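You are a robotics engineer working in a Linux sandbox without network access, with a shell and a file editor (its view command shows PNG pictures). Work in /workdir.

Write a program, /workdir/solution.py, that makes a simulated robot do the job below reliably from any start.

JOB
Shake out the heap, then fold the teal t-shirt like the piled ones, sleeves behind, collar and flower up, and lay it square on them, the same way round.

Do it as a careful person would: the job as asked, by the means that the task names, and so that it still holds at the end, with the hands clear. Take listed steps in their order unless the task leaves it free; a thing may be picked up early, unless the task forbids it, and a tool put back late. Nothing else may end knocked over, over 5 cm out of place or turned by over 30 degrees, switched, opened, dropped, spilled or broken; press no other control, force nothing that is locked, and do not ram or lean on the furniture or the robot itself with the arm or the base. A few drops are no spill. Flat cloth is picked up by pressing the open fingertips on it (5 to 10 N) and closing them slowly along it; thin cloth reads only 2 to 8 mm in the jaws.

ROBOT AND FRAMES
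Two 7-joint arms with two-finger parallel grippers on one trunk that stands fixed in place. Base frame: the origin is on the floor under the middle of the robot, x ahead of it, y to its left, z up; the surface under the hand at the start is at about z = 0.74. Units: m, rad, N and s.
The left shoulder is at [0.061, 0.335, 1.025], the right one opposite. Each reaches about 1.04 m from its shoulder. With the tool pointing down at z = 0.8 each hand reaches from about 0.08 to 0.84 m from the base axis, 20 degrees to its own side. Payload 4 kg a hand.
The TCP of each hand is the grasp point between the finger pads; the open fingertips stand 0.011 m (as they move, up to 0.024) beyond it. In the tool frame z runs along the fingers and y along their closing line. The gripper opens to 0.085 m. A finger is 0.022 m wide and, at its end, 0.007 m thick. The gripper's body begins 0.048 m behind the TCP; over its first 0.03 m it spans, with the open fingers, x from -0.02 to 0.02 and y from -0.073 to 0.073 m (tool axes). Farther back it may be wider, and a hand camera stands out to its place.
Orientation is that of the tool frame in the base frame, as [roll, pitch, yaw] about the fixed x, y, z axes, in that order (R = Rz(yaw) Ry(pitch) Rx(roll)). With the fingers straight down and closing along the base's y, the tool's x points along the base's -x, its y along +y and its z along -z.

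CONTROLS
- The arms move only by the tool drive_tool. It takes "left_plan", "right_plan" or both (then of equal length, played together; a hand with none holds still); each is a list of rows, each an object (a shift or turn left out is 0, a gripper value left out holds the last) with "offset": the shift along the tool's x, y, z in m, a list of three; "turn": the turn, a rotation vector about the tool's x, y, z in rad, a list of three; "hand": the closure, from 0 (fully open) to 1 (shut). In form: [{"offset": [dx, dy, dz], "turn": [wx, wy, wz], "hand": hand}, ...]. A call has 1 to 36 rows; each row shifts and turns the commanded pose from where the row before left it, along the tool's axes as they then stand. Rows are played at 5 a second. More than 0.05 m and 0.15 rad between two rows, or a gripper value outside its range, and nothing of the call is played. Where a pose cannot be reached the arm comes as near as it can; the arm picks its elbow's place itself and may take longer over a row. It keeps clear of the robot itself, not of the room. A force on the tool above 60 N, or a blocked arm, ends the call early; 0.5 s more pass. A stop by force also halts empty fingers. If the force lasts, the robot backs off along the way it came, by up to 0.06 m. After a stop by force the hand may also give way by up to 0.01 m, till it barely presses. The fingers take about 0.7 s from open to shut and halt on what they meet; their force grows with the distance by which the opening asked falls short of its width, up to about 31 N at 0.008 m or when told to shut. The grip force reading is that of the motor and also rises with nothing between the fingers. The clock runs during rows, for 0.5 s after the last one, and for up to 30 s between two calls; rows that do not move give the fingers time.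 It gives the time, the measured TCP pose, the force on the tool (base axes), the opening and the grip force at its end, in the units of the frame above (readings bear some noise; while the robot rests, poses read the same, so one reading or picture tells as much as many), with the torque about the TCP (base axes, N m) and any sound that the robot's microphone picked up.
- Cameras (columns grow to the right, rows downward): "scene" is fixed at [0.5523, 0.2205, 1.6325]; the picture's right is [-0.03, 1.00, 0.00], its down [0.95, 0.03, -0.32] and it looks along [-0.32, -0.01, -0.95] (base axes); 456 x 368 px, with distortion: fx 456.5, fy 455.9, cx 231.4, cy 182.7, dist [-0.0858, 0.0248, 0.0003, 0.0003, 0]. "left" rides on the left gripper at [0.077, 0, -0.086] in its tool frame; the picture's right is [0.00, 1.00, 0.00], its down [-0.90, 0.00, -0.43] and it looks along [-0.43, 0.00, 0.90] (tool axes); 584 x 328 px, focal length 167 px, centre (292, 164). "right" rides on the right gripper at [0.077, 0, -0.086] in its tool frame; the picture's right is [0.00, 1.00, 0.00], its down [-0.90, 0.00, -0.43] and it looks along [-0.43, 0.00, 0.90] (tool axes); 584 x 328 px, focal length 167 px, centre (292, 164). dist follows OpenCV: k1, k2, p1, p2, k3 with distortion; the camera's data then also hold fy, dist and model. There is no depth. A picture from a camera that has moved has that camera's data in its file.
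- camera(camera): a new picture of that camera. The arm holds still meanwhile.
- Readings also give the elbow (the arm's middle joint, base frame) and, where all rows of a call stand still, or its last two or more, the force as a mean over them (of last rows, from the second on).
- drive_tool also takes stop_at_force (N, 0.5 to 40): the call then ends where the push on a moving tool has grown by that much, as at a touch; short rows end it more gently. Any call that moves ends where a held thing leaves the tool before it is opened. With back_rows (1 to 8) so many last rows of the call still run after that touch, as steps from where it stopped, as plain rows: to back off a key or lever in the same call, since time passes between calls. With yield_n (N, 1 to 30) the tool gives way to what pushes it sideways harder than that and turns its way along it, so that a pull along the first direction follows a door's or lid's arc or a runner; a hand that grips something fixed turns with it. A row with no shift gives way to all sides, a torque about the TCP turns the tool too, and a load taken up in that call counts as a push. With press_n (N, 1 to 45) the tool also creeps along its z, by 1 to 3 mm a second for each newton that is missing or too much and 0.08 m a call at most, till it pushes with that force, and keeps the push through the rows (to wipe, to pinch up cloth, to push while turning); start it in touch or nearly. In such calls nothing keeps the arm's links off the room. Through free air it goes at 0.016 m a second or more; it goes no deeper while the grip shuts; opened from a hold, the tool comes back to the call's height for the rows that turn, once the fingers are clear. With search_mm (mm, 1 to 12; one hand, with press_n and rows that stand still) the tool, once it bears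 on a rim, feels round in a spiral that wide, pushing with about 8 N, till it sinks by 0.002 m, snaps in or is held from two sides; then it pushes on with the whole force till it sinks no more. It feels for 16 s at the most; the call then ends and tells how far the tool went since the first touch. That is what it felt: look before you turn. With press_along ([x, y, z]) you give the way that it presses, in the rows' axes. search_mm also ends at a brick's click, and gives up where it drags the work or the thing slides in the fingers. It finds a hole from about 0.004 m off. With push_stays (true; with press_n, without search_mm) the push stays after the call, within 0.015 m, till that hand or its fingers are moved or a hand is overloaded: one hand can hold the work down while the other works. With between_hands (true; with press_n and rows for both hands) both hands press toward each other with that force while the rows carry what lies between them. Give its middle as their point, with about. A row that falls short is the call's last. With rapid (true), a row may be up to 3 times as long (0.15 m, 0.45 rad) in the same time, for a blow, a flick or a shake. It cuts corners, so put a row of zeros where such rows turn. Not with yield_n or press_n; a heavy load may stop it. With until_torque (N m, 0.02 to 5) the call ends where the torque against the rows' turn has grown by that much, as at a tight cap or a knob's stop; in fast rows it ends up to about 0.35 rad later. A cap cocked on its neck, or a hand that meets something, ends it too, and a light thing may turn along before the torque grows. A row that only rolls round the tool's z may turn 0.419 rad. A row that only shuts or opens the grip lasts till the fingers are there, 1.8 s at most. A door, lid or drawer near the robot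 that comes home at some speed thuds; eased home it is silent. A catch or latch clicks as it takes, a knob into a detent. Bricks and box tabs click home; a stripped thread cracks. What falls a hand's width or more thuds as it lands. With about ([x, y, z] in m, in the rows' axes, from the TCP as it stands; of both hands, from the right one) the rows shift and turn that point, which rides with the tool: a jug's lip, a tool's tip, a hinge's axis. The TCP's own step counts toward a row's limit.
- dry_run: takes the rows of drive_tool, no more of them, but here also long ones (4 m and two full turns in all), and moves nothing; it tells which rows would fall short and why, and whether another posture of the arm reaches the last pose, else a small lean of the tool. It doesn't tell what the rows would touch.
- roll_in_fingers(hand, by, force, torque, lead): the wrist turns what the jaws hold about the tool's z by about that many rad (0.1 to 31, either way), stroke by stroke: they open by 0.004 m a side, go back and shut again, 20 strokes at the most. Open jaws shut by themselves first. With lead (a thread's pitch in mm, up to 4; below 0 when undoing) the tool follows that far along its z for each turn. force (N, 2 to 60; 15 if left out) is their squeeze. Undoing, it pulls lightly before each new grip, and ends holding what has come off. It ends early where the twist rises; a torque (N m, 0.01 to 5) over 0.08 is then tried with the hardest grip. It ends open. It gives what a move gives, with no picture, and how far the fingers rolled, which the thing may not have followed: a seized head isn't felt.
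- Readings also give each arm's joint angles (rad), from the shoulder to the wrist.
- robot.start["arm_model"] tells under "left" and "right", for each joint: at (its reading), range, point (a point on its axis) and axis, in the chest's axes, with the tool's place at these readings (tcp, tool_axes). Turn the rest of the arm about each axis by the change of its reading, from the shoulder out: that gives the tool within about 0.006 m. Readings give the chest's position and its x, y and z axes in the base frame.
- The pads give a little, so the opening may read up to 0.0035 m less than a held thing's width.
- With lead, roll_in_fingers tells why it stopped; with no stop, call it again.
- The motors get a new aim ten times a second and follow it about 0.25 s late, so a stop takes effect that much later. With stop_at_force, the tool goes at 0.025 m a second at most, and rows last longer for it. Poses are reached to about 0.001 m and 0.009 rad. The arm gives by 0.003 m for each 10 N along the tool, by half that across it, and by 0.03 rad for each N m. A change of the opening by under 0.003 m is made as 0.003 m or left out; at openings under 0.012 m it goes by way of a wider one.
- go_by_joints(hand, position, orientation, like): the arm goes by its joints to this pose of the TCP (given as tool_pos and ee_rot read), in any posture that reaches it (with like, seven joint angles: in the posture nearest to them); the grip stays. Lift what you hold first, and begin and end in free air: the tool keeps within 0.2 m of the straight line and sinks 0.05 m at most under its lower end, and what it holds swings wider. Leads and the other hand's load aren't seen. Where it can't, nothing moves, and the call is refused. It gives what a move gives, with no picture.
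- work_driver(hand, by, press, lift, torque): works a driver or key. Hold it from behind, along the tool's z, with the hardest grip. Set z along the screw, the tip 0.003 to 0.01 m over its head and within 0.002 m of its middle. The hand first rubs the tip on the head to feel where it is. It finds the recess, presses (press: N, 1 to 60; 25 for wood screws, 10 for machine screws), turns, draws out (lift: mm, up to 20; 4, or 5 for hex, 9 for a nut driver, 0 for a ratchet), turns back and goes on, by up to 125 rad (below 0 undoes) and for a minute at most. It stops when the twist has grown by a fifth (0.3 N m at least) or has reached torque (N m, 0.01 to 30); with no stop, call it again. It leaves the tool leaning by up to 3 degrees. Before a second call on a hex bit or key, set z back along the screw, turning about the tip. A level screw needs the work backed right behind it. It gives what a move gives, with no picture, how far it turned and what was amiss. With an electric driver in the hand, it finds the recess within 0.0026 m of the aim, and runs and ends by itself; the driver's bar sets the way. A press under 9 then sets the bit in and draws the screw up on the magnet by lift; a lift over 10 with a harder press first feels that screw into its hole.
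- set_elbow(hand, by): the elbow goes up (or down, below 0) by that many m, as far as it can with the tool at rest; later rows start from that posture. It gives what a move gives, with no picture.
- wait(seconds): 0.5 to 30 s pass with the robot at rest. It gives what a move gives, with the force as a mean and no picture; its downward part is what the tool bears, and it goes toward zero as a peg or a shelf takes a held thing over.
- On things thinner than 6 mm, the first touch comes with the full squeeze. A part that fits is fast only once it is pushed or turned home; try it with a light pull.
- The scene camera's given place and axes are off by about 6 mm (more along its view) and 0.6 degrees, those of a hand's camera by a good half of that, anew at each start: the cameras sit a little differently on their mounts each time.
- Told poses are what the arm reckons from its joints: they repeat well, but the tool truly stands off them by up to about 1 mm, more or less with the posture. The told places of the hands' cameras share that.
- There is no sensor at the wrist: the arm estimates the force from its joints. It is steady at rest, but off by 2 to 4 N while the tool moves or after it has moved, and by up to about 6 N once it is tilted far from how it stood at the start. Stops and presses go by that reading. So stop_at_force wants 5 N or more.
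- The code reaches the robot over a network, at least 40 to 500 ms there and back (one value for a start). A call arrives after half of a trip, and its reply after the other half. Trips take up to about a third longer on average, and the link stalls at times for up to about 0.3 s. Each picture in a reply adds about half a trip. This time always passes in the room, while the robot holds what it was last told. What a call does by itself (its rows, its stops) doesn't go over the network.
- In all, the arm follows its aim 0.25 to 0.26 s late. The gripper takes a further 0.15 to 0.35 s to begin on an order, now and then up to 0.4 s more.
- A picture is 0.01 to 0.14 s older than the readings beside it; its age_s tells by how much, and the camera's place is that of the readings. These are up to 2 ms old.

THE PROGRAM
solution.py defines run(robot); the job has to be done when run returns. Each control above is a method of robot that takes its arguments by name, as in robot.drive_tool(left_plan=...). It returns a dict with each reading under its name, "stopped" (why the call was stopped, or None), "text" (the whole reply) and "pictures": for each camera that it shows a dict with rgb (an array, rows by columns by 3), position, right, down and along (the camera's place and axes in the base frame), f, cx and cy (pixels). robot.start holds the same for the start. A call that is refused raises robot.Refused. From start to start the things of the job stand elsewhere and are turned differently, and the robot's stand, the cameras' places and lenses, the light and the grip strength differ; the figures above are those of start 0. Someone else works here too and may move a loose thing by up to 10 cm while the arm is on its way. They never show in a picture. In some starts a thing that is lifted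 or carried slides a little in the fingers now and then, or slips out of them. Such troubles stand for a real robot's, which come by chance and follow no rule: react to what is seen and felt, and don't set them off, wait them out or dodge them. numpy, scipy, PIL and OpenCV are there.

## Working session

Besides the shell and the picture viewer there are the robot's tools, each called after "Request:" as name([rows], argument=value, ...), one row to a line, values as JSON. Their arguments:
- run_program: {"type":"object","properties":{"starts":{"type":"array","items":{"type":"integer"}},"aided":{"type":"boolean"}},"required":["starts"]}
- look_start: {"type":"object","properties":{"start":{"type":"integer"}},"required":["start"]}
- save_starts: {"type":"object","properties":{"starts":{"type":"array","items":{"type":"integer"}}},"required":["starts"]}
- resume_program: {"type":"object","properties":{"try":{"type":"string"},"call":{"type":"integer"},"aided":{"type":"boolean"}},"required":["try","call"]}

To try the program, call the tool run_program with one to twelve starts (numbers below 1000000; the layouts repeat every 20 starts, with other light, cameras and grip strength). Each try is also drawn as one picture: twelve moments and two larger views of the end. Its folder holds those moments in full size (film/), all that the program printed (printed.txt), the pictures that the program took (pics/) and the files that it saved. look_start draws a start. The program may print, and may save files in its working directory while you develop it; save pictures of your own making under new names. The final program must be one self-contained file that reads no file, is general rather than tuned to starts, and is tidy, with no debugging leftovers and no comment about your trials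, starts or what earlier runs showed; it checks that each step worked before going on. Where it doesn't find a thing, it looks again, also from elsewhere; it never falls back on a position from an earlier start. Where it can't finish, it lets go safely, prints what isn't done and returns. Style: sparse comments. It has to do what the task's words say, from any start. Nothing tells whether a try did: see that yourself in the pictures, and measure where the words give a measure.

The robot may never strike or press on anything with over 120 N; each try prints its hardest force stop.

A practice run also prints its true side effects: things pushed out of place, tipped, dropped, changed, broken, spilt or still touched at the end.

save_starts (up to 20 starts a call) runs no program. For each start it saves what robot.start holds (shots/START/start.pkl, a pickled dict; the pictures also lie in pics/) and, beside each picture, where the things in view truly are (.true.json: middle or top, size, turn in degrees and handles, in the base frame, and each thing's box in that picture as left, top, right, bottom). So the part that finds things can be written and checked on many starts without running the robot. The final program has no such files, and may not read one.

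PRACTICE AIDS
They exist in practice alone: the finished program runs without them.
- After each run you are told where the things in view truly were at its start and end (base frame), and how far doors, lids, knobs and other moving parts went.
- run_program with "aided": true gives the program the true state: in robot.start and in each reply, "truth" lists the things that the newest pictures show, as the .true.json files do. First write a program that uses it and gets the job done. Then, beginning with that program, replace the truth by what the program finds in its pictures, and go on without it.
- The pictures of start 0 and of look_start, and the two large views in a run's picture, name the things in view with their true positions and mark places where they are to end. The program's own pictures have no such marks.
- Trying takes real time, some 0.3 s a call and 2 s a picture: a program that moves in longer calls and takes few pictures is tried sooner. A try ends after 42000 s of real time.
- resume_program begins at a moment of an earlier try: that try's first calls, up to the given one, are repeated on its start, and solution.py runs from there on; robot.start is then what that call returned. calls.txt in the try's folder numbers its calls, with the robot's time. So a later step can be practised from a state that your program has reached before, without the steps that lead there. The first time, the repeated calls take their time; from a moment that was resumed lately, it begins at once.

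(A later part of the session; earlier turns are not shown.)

View /tmp/a.png

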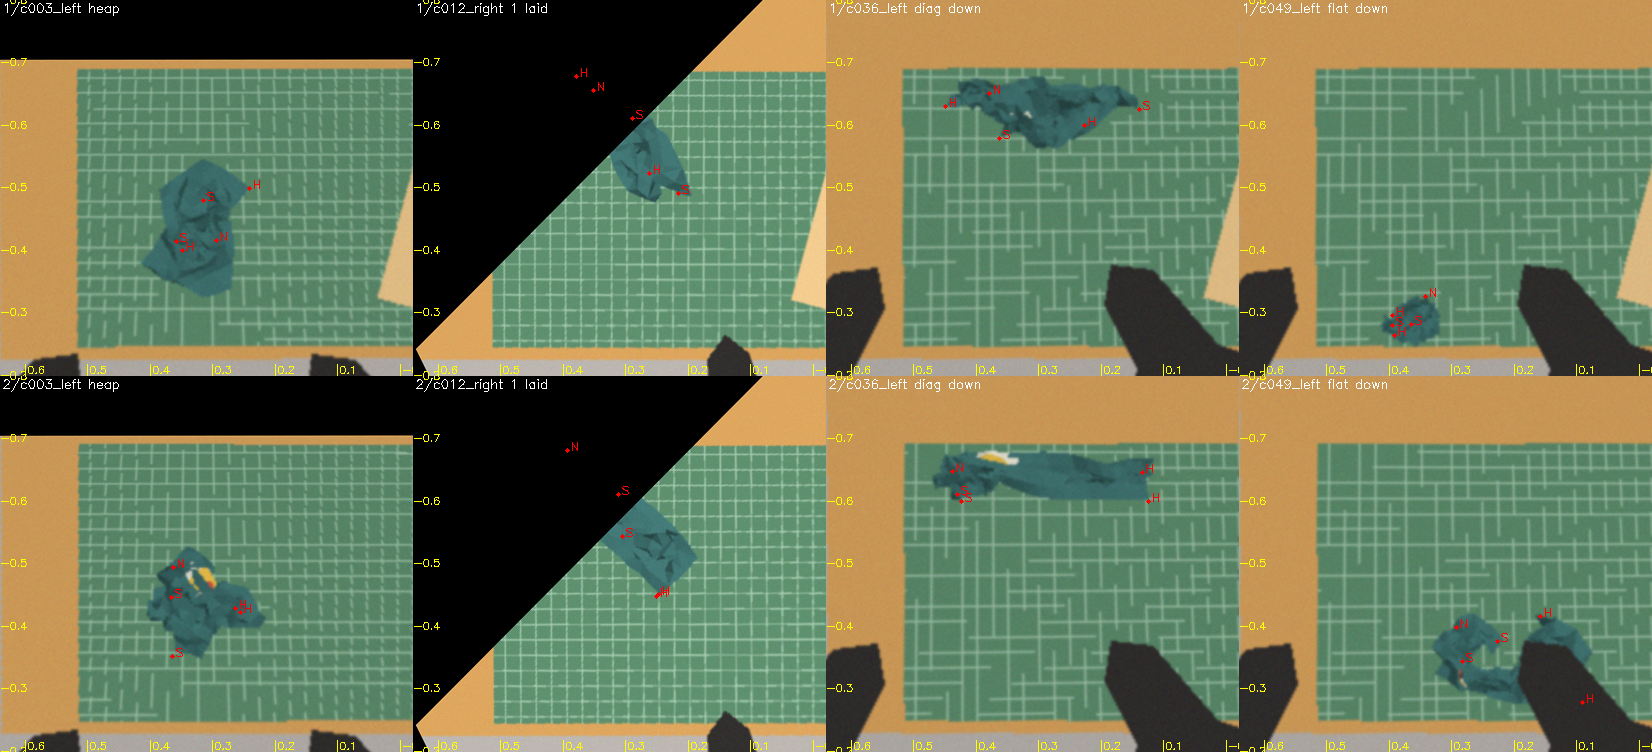

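```bash
cd /workdir; ls; ls dev runs; cat dev/base.py
```

```text
dev
pics
runs
shots
solution.py
start0
dev:
base.py
common.py
dbg.py
e1.py
e2.py
e3.py
fake.py
heaps
lib0.py
om.py
sheet.py
sim.py

runs:
002_start1
003_start0
004_start0
004_start1
004_start14
004_start19
004_start2
004_start3
004_start4
004_start5
004_start6
004_start7
004_start8
004_start9
005_start0
005_start1
005_start2
005_start3
005_start7
005_start9
import cv2
import numpy as np
from scipy import ndimage
from scipy.spatial.transform import Rotation as Rot

TABLE = 0.74
HANDS = ("left", "right")
OTHER = {"left": "right", "right": "left"}
SHOULDER = {"left": np.array([0.06, 0.333, 1.025]), "right": np.array([0.06, -0.333, 1.025])}
WRIST = 0.31
REACH = 0.70
LENS = np.array([0.077, 0.0, -0.086])
FINGERTIP = 0.023
CELL = 0.002
X_MAX, Y_MAX = 1.0, 0.68
MAP_SHAPE = (400, 620)


def unit(v):
    v = np.asarray(v, float)
    return v / max(np.linalg.norm(v), 1e-9)


def heading(v):
    return float(np.arctan2(v[1], v[0]))


def toward(angle):
    return np.array([np.cos(angle), np.sin(angle)])


def wrap(angle, period=2 * np.pi):
    return (angle + period / 2) % period - period / 2


def above(xy, height):
    return np.array([xy[0], xy[1], TABLE + height])


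def project(pic, points):
    d = np.asarray(points, np.float32) - np.asarray(pic["position"], np.float32)
    x, y, z = (d @ np.asarray(pic[k], np.float32) for k in ("right", "down", "along"))
    ahead = z > 1e-3
    z = np.maximum(z, 1e-3)
    x, y = x / z, y / z
    if pic.get("dist") is not None:
        k1, k2, p1, p2, k3 = (float(k) for k in pic["dist"])
        r2 = np.minimum(x * x + y * y, 1.0)
        gain = 1 + r2 * (k1 + r2 * (k2 + r2 * k3))
        x, y = (x * gain + 2 * p1 * x * y + p2 * (r2 + 2 * x * x),
                y * gain + 2 * p2 * x * y + p1 * (r2 + 2 * y * y))
    u = pic["f"] * x + pic["cx"]
    v = pic.get("fy", pic["f"]) * y + pic["cy"]
    return np.where(ahead, u, -1e4).astype(np.float32), np.where(ahead, v, -1e4).astype(np.float32)


def cell_to_xy(cells):
    return np.array([X_MAX, Y_MAX]) - np.asarray(cells, float) * CELL


def xy_to_cell(xy):
    return (np.array([X_MAX, Y_MAX]) - np.asarray(xy, float)) / CELL


MAP_XY = cell_to_xy(np.moveaxis(np.indices(MAP_SHAPE), 0, -1)).astype(np.float32)


def to_map(pic, image, height):
    u, v = project(pic, np.dstack([MAP_XY, np.full(MAP_SHAPE, TABLE + height, np.float32)]))
    return cv2.remap(image.astype(np.float32), u, v, cv2.INTER_LINEAR)


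def chroma(pic):
    light = np.log(cv2.GaussianBlur(pic["rgb"].astype(np.float32), (0, 0), 1.0) + 4)
    return light[..., 2] - light[..., 1], light[..., 1] - light[..., 0]


def mat_colour(pic):
    blue, green = chroma(pic)
    mat = (green > 0.22) & (pic["rgb"][..., 1] > 50)
    return float(np.percentile(blue[mat], 35)), float(np.median(green[mat]))


def teal(pic, mat):
    blue, green = chroma(pic)
    mask = ((blue - mat[0] > 0.09) & (green - mat[1] > -0.13)).astype(np.uint8)
    return cv2.morphologyEx(mask, cv2.MORPH_OPEN, np.ones((3, 3), np.uint8))


def blobs(mask, least):
    mask = cv2.morphologyEx(mask.astype(np.uint8), cv2.MORPH_CLOSE, np.ones((3, 3), np.uint8))
    count, labels, stats, _ = cv2.connectedComponentsWithStats(mask)
    order = sorted(range(1, count), key=lambda i: -stats[i, cv2.CC_STAT_AREA])
    return [ndimage.binary_fill_holes(labels == i) for i in order if stats[i, cv2.CC_STAT_AREA] >= least]


def tool_axes(hand, position, facing, tilt=None):
    """Fingers down, camera on the side `facing`, leaning away from the shoulder as far as reach needs."""
    out = np.asarray(position, float) - SHOULDER[hand]
    azimuth, radius = heading(out), np.hypot(out[0], out[1])
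    if tilt is None:
        tilt = float(np.clip((position[2] - 0.98) * 2.8, 0.0, 1.2))
    while tilt < 1.4 and np.hypot(radius - WRIST * np.sin(tilt), out[2] + WRIST * np.cos(tilt)) > REACH:
        tilt += 0.02
    lean = Rot.from_rotvec(tilt * np.array([np.sin(azimuth), -np.cos(azimuth), 0.0]))
    return (lean * Rot.from_euler("z", facing)).as_matrix() @ np.diag([1.0, -1.0, -1.0])


def azimuth(hand, xy):
    return heading(np.asarray(xy)[:2] - SHOULDER[hand][:2])


def easy_facing(hand, xy, angle):
    """Of the two equal jaw directions, the one nearer the middle of the wrist's range."""
    middle = azimuth(hand, xy)
    return middle + wrap(angle - middle, np.pi)


class Arms:
    def __init__(self, robot):
        self.robot = robot
        self.state = robot.start
        self.facing = {h: heading(self.axes(h)[:, 0]) for h in HANDS}
        for h in HANDS:
            middle = azimuth(h, self.position(h))
            self.facing[h] = middle + (self.facing[h] - middle) % (2 * np.pi)

    def position(self, hand):
        return np.array(self.state[hand + "_tool_pos"], float)

    def axes(self, hand):
        return Rot.from_euler("xyz", self.state[hand + "_ee_rot"]).as_matrix()

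    def width(self, hand):
        return self.state[hand + "_gripper_width"]

    def call(self, control, **arguments):
        self.state = getattr(self.robot, control)(**arguments)
        return self.state

    def play(self, paths, **options):
        count = max(len(path) for path in paths.values())
        for first in range(0, count, 36):
            plans = {}
            for hand, path in paths.items():
                p, axes = self.position(hand), self.axes(hand)
                rows = []
                for k in range(first, min(count, first + 36)):
                    q, next_axes, closure = path[min(k, len(path) - 1)]
                    row = {"offset": (axes.T @ (q - p)).tolist(),
                           "turn": Rot.from_matrix(axes.T @ next_axes).as_rotvec().tolist()}
                    if closure is not None:
                        row["hand"] = float(closure)
                    rows.append(row)
                    p, axes = q, next_axes
                plans[hand + "_plan"] = rows
            if self.call("drive_tool", **plans, **options)["stopped"]:
                return False
        return True

    def move(self, routes, step=0.07, turn=0.24, **options):
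        """routes: hand -> list of waypoints, dicts of p, facing, tilt, closure, step; played together."""
        routes = {h: r if isinstance(r, list) else [r] for h, r in routes.items()}
        now = {h: (self.position(h), self.axes(h), self.facing[h]) for h in routes}
        paths = {h: [] for h in routes}
        for k in range(max(len(r) for r in routes.values())):
            legs, count = {}, 1
            for hand, route in routes.items():
                way = route[min(k, len(route) - 1)]
                p, axes, facing = now[hand]
                q, next_facing = np.asarray(way.get("p", p), float), way.get("facing", facing)
                next_axes = way.get("axes")
                if next_axes is None:
                    next_axes = tool_axes(hand, q, next_facing, way.get("tilt"))
                spin = next_facing - facing
                lean = Rot.from_matrix(next_axes @ Rot.from_euler("z", spin).as_matrix() @ axes.T).as_rotvec()
                count = max(count, int(np.ceil(np.linalg.norm(q - p) / way.get("step", step))),
                            int(np.ceil(np.hypot(spin, np.linalg.norm(lean)) / turn)))
                legs[hand] = (q, lean, spin, way.get("closure"))
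                now[hand] = (p, axes, facing), (q, next_axes, next_facing)
            for hand, (q, lean, spin, closure) in legs.items():
                (p, axes, _), now[hand] = now[hand]
                for t in np.arange(1, count + 1) / count:
                    turned = Rot.from_rotvec(lean * t).as_matrix() @ axes @ Rot.from_euler("z", -spin * t).as_matrix()
                    paths[hand].append((p + (q - p) * t, turned, closure))
        for hand in routes:
            self.facing[hand] = now[hand][2]
        if step > 0.05 or turn > 0.15:
            options["rapid"] = True
        return self.play(paths, **options)

    def look(self, camera):
        return self.robot.camera(camera=camera)["pictures"][camera]
```

```bash
cd /workdir; cat dev/dbg.py; cat dev/e3.py; cat dev/common.py; cat dev/om.py; cat dev/sheet.py
```

```text
import json, time
class Spy:
    """Development wrapper: logs every call to log.txt."""
    def __init__(self, robot):
        self._r = robot; self.start = robot.start; self.Refused = robot.Refused
        self._n = 0; self._t0 = time.time(); self._f = open("log.txt", "a", buffering=1); self.truth = None; self.tag = ""
        self._truth(robot.start)
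    def note(self, *a):
        self._f.write("# " + " ".join(str(np.round(x, 3).tolist()) if isinstance(x, (np.ndarray, float)) else str(x) for x in a) + "\n")
    def _truth(self, r):
        for t in r.get("truth", []) or []:
            if t["name"] == "teal t-shirt": self.truth = t; return t
    def __getattr__(self, name):
        def call(**kw):
            r = getattr(self._r, name)(**kw); self._n += 1
            s = f"{self._n} t={r.get('time_s')} rt={time.time()-self._t0:.0f} {name} "
            if name == "camera":
                cam = kw["camera"]; pic = r["pictures"][cam]; fn = f"c{self._n:03d}_{cam}"
                cv2.imwrite(fn + ".png", np.ascontiguousarray(pic["rgb"][:, :, ::-1]))
                meta = {k: (v.tolist() if hasattr(v, "tolist") else v) for k, v in pic.items() if k != "rgb"}
                t = self._truth(r); meta["truth"] = r.get("truth"); meta["tag"] = self.tag
                meta["hands"] = getattr(self, "_hands", None)
                json.dump(meta, open(fn + ".json", "w"))
                s += cam + " " + self.tag
                if t: s += f" own={t['own_corners']} neck={t.get('neck')} open={t['lies_open']} top={t['top_z']}"
            else:
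                s += " ".join(f"{k}={len(v) if k.endswith('plan') else v}" for k, v in kw.items() if k not in ("like", "position", "orientation"))
                if r.get("stopped"): s += " STOP " + r["stopped"][:90]
                extra = [l for l in r["text"].split("\n") if not l.startswith(("time_s", "left_", "right_", "left joints", "right joints", "chest"))]
                if extra: s += " || " + " | ".join(extra)[:300]
                if "left_tool_pos" in r:
                    self._hands = {h: [r[h + "_tool_pos"], r[h + "_ee_rot"], r[h + "_gripper_width"]] for h in HANDS}
                    for h in HANDS:
                        if h + "_plan" in kw or kw.get("hand") == h or name == "wait":
                            s += f"\n      {h[0]} p={np.round(r[h+'_tool_pos'],3).tolist()} F={r[h+'_force']} w={r[h+'_gripper_width']} g={r[h+'_gripper_force']} q={np.round(r[h+'_joint angles'],1).tolist()} e={np.round(r[h+'_elbow'],2).tolist()}"
            self._f.write(s + "\n")
            return r
        return call
def disc(radius):
    n = 2 * int(radius / CELL) + 1
    return cv2.getStructuringElement(cv2.MORPH_ELLIPSE, (n, n))

class Job:
    def __init__(self, robot):
        self.robot = robot
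        self.arms = Arms(robot)
        self.mat = {c: mat_colour(p) for c, p in robot.start["pictures"].items()}
        self.var = int(robot.start["left_tool_pos"][0] * 1e4) % 2

    def look(self, cam, tag):
        self.robot.tag = tag
        return self.arms.look(cam)

    def cloth(self, cam, near, tag, height=0.008):
        pic = self.look(cam, tag)
        found = blobs(to_map(pic, teal(pic, self.mat[cam]), height) > 0.5, 400)
        return min(found, key=lambda b: np.linalg.norm(MAP_XY[b] - near, axis=1).min())

    def pinch(self, spots, opening=0.06):
        a = self.arms
        c = 1 - opening / 0.085
        a.move({h: [dict(p=above(xy, 0.10), facing=f, closure=c), dict(p=above(xy, FINGERTIP + 0.006), step=0.04)] for h, (xy, f) in spots.items()})
        steps = [c, c, c] + list(np.linspace(c, 1, 6)[1:]) + [1, 1]
        rows = [{"offset": [0.0006 * (-1) ** i, 0, 0], "hand": float(v)} for i, v in enumerate(steps)]
        a.call("drive_tool", **{h + "_plan": rows for h in spots}, press_n=7)

    def hang(self, h, tag):
        a, o = self.arms, OTHER[h]
        side = 1 if o == "left" else -1
        spot = np.array([0.62, 0.06, 1.40])
        axes = Rot.from_euler("x", -side * 0.6).as_matrix() @ np.diag([1.0, -1, -1])
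        eye = np.array([0.50, 0.06 + side * 0.31, 0.96])
        up = a.position(h) + [0, 0, 0.2]
        a.move({h: [dict(p=up), dict(p=spot, facing=azimuth(h, spot))], o: [dict(p=(a.position(o) + eye) / 2 + [0, 0, 0.05], closure=0), dict(p=eye, axes=axes, facing=0.0)]})
        self.look(o, tag + " before shake")
        R = a.axes(h)
        path = []
        for i in range(3):
            path += [(spot + [0.07, 0, 0.0], R, None), (spot + [-0.07, 0, 0.0], R, None)]
        a.play({h: path + [(spot, R, None)]}, rapid=True)
        pic = self.look(o, tag + " hanging")
        normal = unit((spot - pic["position"])[:2])
        across = np.array([-normal[1], normal[0], 0])
        s, z = np.meshgrid(np.arange(-0.25, 0.25, 0.004), np.arange(0, 0.66, 0.004))
        u, v = project(pic, spot + s[..., None] * across - z[..., None] * np.array([0, 0, 1.0]))
        found = blobs(cv2.remap(teal(pic, self.mat[o]), u, v, cv2.INTER_NEAREST), 30)
        found = sorted(found, key=lambda b: z[b].min() + np.abs(s[b]).min())
        length = float(1.40 - np.array(self.robot.truth["own_corners"])[:, 2].min())
        self.robot.note("length", length)
        return length

    def hand_over(self, h, length, tag):
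        a, o = self.arms, OTHER[h]
        tip, way = (np.array([0.46, 0.15]), toward(0.8)) if h == "left" else (np.array([0.42, 0.34]), toward(-0.8))
        rise = np.sqrt(max((length - 0.17) ** 2 - 0.16 ** 2, 0.08 ** 2))
        f = heading(way)
        a.move({h: [dict(p=above(tip - 0.02 * way, length + 0.03)), dict(p=above(tip + 0.33 * way, rise), step=0.05)],
                o: [dict(p=above(tip - 0.2 * way, 0.27), facing=f), dict(p=above(tip - 0.07 * way, 0.22), tilt=0.25)]})
        b = self.cloth(o, tip + 0.1 * way, tag + " laid")
        xy = MAP_XY[b]
        depth = xy @ way
        end = xy[depth < depth.min() + 0.004].mean(0)
        mid = xy[np.linalg.norm(xy - end, axis=1) < 0.06].mean(0)
        inward = unit(mid - end)
        self.robot.note("tip", end, inward)
        self.pinch({o: (end + 0.022 * inward, easy_facing(o, end, heading(inward)))})
        self.look(o, tag + " pinched")

    def stretch(self, start, centre, z, tag):
        a = self.arms
        def at(d): return {h: dict(p=np.array([centre[0], centre[1] + s * d / 2, z]), facing=-s * np.pi / 2) for h, s in (("left", 1), ("right", -1))}
        a.move(at(start))
        a.move(at(0.66), step=0.005, turn=0.1, stop_at_force=5)
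        d = np.linalg.norm(a.position("left") - a.position("right"))
        self.robot.note("stretched", d)
        d -= 0.02
        paths = {}
        for h, s in (("left", 1), ("right", -1)):
            p = np.array([centre[0], centre[1] + s * d / 2, z]); R = a.axes(h)
            paths[h] = [(p + [dx, 0, 0], R, None) for dx in (0.06, -0.06, 0.06, -0.06, 0)]
        a.play(paths, rapid=True)
        self.look("scene", tag + " held"); self.look("left", tag + " held")
        return d

    def lay(self, d, x0, x1, top, tag):
        a = self.arms
        r = {}
        for h, s in (("left", 1), ("right", -1)):
            y = min(0.29, 0.55 - d / 2) + s * d / 2
            r[h] = [dict(p=above((x0, y), top)), dict(p=above((x1 - np.sign(x1 - x0) * 0.05, y), 0.06), step=0.05), dict(p=above((x1, y), 0.032), step=0.03)]
        a.move(r)
        a.call("drive_tool", left_plan=[{"hand": 0.4}], right_plan=[{"hand": 0.4}])
        a.move({"left": [dict(p=a.position("left") + [0, 0, 0.1]), dict(p=np.array([0.45, 0.36, 1.12]), facing=0.0, closure=0)],
                "right": [dict(p=a.position("right") + [0, 0, 0.1]), dict(p=np.array([0.45, 0.02, 1.12]), facing=0.0, closure=0)]})
        self.look("right", tag + " down"); self.look("scene", tag + " down"); self.look("left", tag + " down")

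def run(robot):
    robot = Spy(robot)
    j = Job(robot); a = j.arms
    p = np.array([0.38, 0.33, 1.1])
    rpy = Rot.from_matrix(tool_axes("left", p, 0.0, 0.2)).as_euler("xyz")
    a.call("go_by_joints", hand="left", position=p.tolist(), orientation=rpy.tolist(), like=[0.4, 0.1, 0.4, 1.7, 0.0, 1.2, 0.0])
    a.facing["left"] = 0.0
    a.move({"right": dict(p=np.array([0.45, -0.2, 1.05]), facing=0.0)}, turn=0.44)
    b = j.cloth("left", np.array([0.45, 0.33]), "heap")
    core = cv2.morphologyEx(b.astype(np.uint8), cv2.MORPH_OPEN, disc(0.05))
    out = cv2.distanceTransform(1 - core, cv2.DIST_L2, 5) * b
    end = MAP_XY[np.unravel_index(out.argmax(), out.shape)]
    xy = MAP_XY[b]
    inward = unit(xy[np.linalg.norm(xy - end, axis=1) < 0.05].mean(0) - end)
    robot.note("tip", end, inward)
    j.pinch({"left": (end + 0.022 * inward, easy_facing("left", end, heading(inward)))})
    j.look("left", "first pinch")
    n = j.hang("left", "1")
    j.hand_over("left", n, "1")
    a.call("drive_tool", left_plan=[{"hand": 0.0}])
    n = j.hang("right", "2")
    j.hand_over("right", n, "2")
    d = j.stretch(n - 0.12, (0.50, 0.24), 1.2, "diag")
    j.lay(d, 0.33, 0.64, 0.38, "diag")
    own = np.array(robot.truth["own_corners"])[:, :2]; mid = np.array(robot.truth["centre"])[:2]
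    ends = sorted([own[2], own[3]], key=lambda p: -p[1])
    spots = {}
    for h, e in zip(HANDS, ends):
        inward = unit(mid - e)
        spots[h] = (e + 0.022 * inward, easy_facing(h, e, heading(inward)))
    j.pinch(spots)
    d = j.stretch(0.36, (0.60, 0.24), 1.28, "sleeves")
    j.lay(d, 0.72, 0.28, 0.47, "flat")
import cv2, numpy as np, json, pickle
def project(pic, P):
    P=np.asarray(P,float); d=P-np.asarray(pic['position'])
    z=d@np.asarray(pic['along']); zz=np.maximum(z,1e-3)
    x=d@np.asarray(pic['right'])/zz; y=d@np.asarray(pic['down'])/zz
    ok=z>1e-3
    if pic.get('dist') is not None:
        k1,k2,p1,p2,k3=pic['dist']; r2=x*x+y*y
        ok&=r2<1.0
        g=1+k1*r2+k2*r2**2+k3*r2**3
        x,y=x*g+2*p1*x*y+p2*(r2+2*x*x), y*g+p1*(r2+2*y*y)+2*p2*x*y
    u=pic['f']*x+pic['cx']; v=pic.get('fy',pic['f'])*y+pic['cy']
    return np.where(ok,u,-1e4),np.where(ok,v,-1e4)
def ortho(pic,z=0.74,x0=0.1,x1=1.0,y0=-0.7,y1=0.8,res=0.002):
    X,Y=np.meshgrid(np.arange(x1,x0,-res),np.arange(y1,y0,-res),indexing='ij')
    u,v=project(pic,np.dstack([X,Y,np.full_like(X,z)]))
    return cv2.remap(pic['rgb'],u.astype('f4'),v.astype('f4'),cv2.INTER_CUBIC)
def grid(im,x0=0.1,x1=1.0,y0=-0.7,y1=0.8,res=0.002):
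    im=im.copy()
    for x in np.arange(np.ceil(x0*10)/10,x1,0.1):
        r=int(round((x1-x)/res)); im[r:r+1,::4]=(255,0,0); cv2.putText(im,f'{x:.1f}',(0,r),0,0.4,(255,255,0))
    for y in np.arange(np.ceil(y0*10)/10,y1,0.1):
        c=int(round((y1-y)/res)); im[::4,c:c+1]=(255,0,0); cv2.putText(im,f'{y:.1f}',(c,12),0,0.4,(255,255,0))
    return im
def load(path):
    p=json.load(open(path.replace('.png','.json'))); p['rgb']=cv2.imread(path)[:,:,::-1].copy(); return p
def save(path,im): cv2.imwrite(path,np.ascontiguousarray(im[:,:,::-1]))
import sys; sys.path.insert(0,'/workdir/dev')
from common import *
# om.py out cols res files... : top-down views with true corners
out,cols,res=sys.argv[1],int(sys.argv[2]),float(sys.argv[3]); ims=[]
import os
B=dict(zip(('x0','x1','y0','y1'),eval(os.environ.get('BOX','(0.2,0.8,-0.02,0.64)'))),res=res)
for f in sys.argv[4:]:
    p=load(f); im=ortho(p,float(os.environ.get('Z',0.745)),**B)
    im=np.clip(im*(150/max(60,np.percentile(im[...,1],70))),0,255).astype('u1')
    for x in np.arange(0.1,1,0.1):
        r=int((B['x1']-x)/res); cv2.putText(im,f'-{x:.1f}',(0,r+3),0,0.35,(255,255,0))
    for y in np.arange(-0.5,0.7,0.1):
        c=int((B['y1']-y)/res); cv2.putText(im,f'|{y:.1f}',(c-1,im.shape[0]-3),0,0.35,(255,255,0))
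    for t in p.get('truth') or []:
        if t['name']=='teal t-shirt':
            for n,q in zip('HHSSN',t['own_corners']+[t['neck']]):
                c=(int((B['y1']-q[1])/res),int((B['x1']-q[0])/res)); cv2.circle(im,c,2,(255,0,0),-1); cv2.putText(im,n,(c[0]+3,c[1]),0,0.4,(255,0,0))
    cv2.putText(im,f.split('start')[-1][:-4]+' '+p.get('tag',''),(2,12),0,0.42,(255,255,255),1); ims.append(im)
while len(ims)%cols: ims.append(np.zeros_like(ims[0]))
save(out,np.vstack([np.hstack(ims[i:i+cols]) for i in range(0,len(ims),cols)]))
import sys, glob, cv2, numpy as np, json, os
# sheet.py out cols scale files...
out, cols, sc = sys.argv[1], int(sys.argv[2]), float(sys.argv[3]); ims=[]
for f in sys.argv[4:]:
    im=cv2.imread(f); c=np.zeros((328,584,3),'u1')
    if im.shape[0]!=328: im=cv2.resize(im,(int(im.shape[1]*328/im.shape[0]),328),interpolation=cv2.INTER_AREA)
    c[:,:im.shape[1]]=im[:,:584]; c=cv2.resize(c,None,fx=sc,fy=sc,interpolation=cv2.INTER_AREA)
    try: tag=json.load(open(f.replace('.png','.json'))).get('tag','')
    except Exception: tag=''
    cv2.putText(c,f.split('start')[-1][:-4]+' '+tag,(2,12),0,0.42,(0,255,255),1); ims.append(c)
while len(ims)%cols: ims.append(np.zeros_like(ims[0]))
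cv2.imwrite(out,np.vstack([np.hstack(ims[i:i+cols]) for i in range(0,len(ims),cols)]))
```

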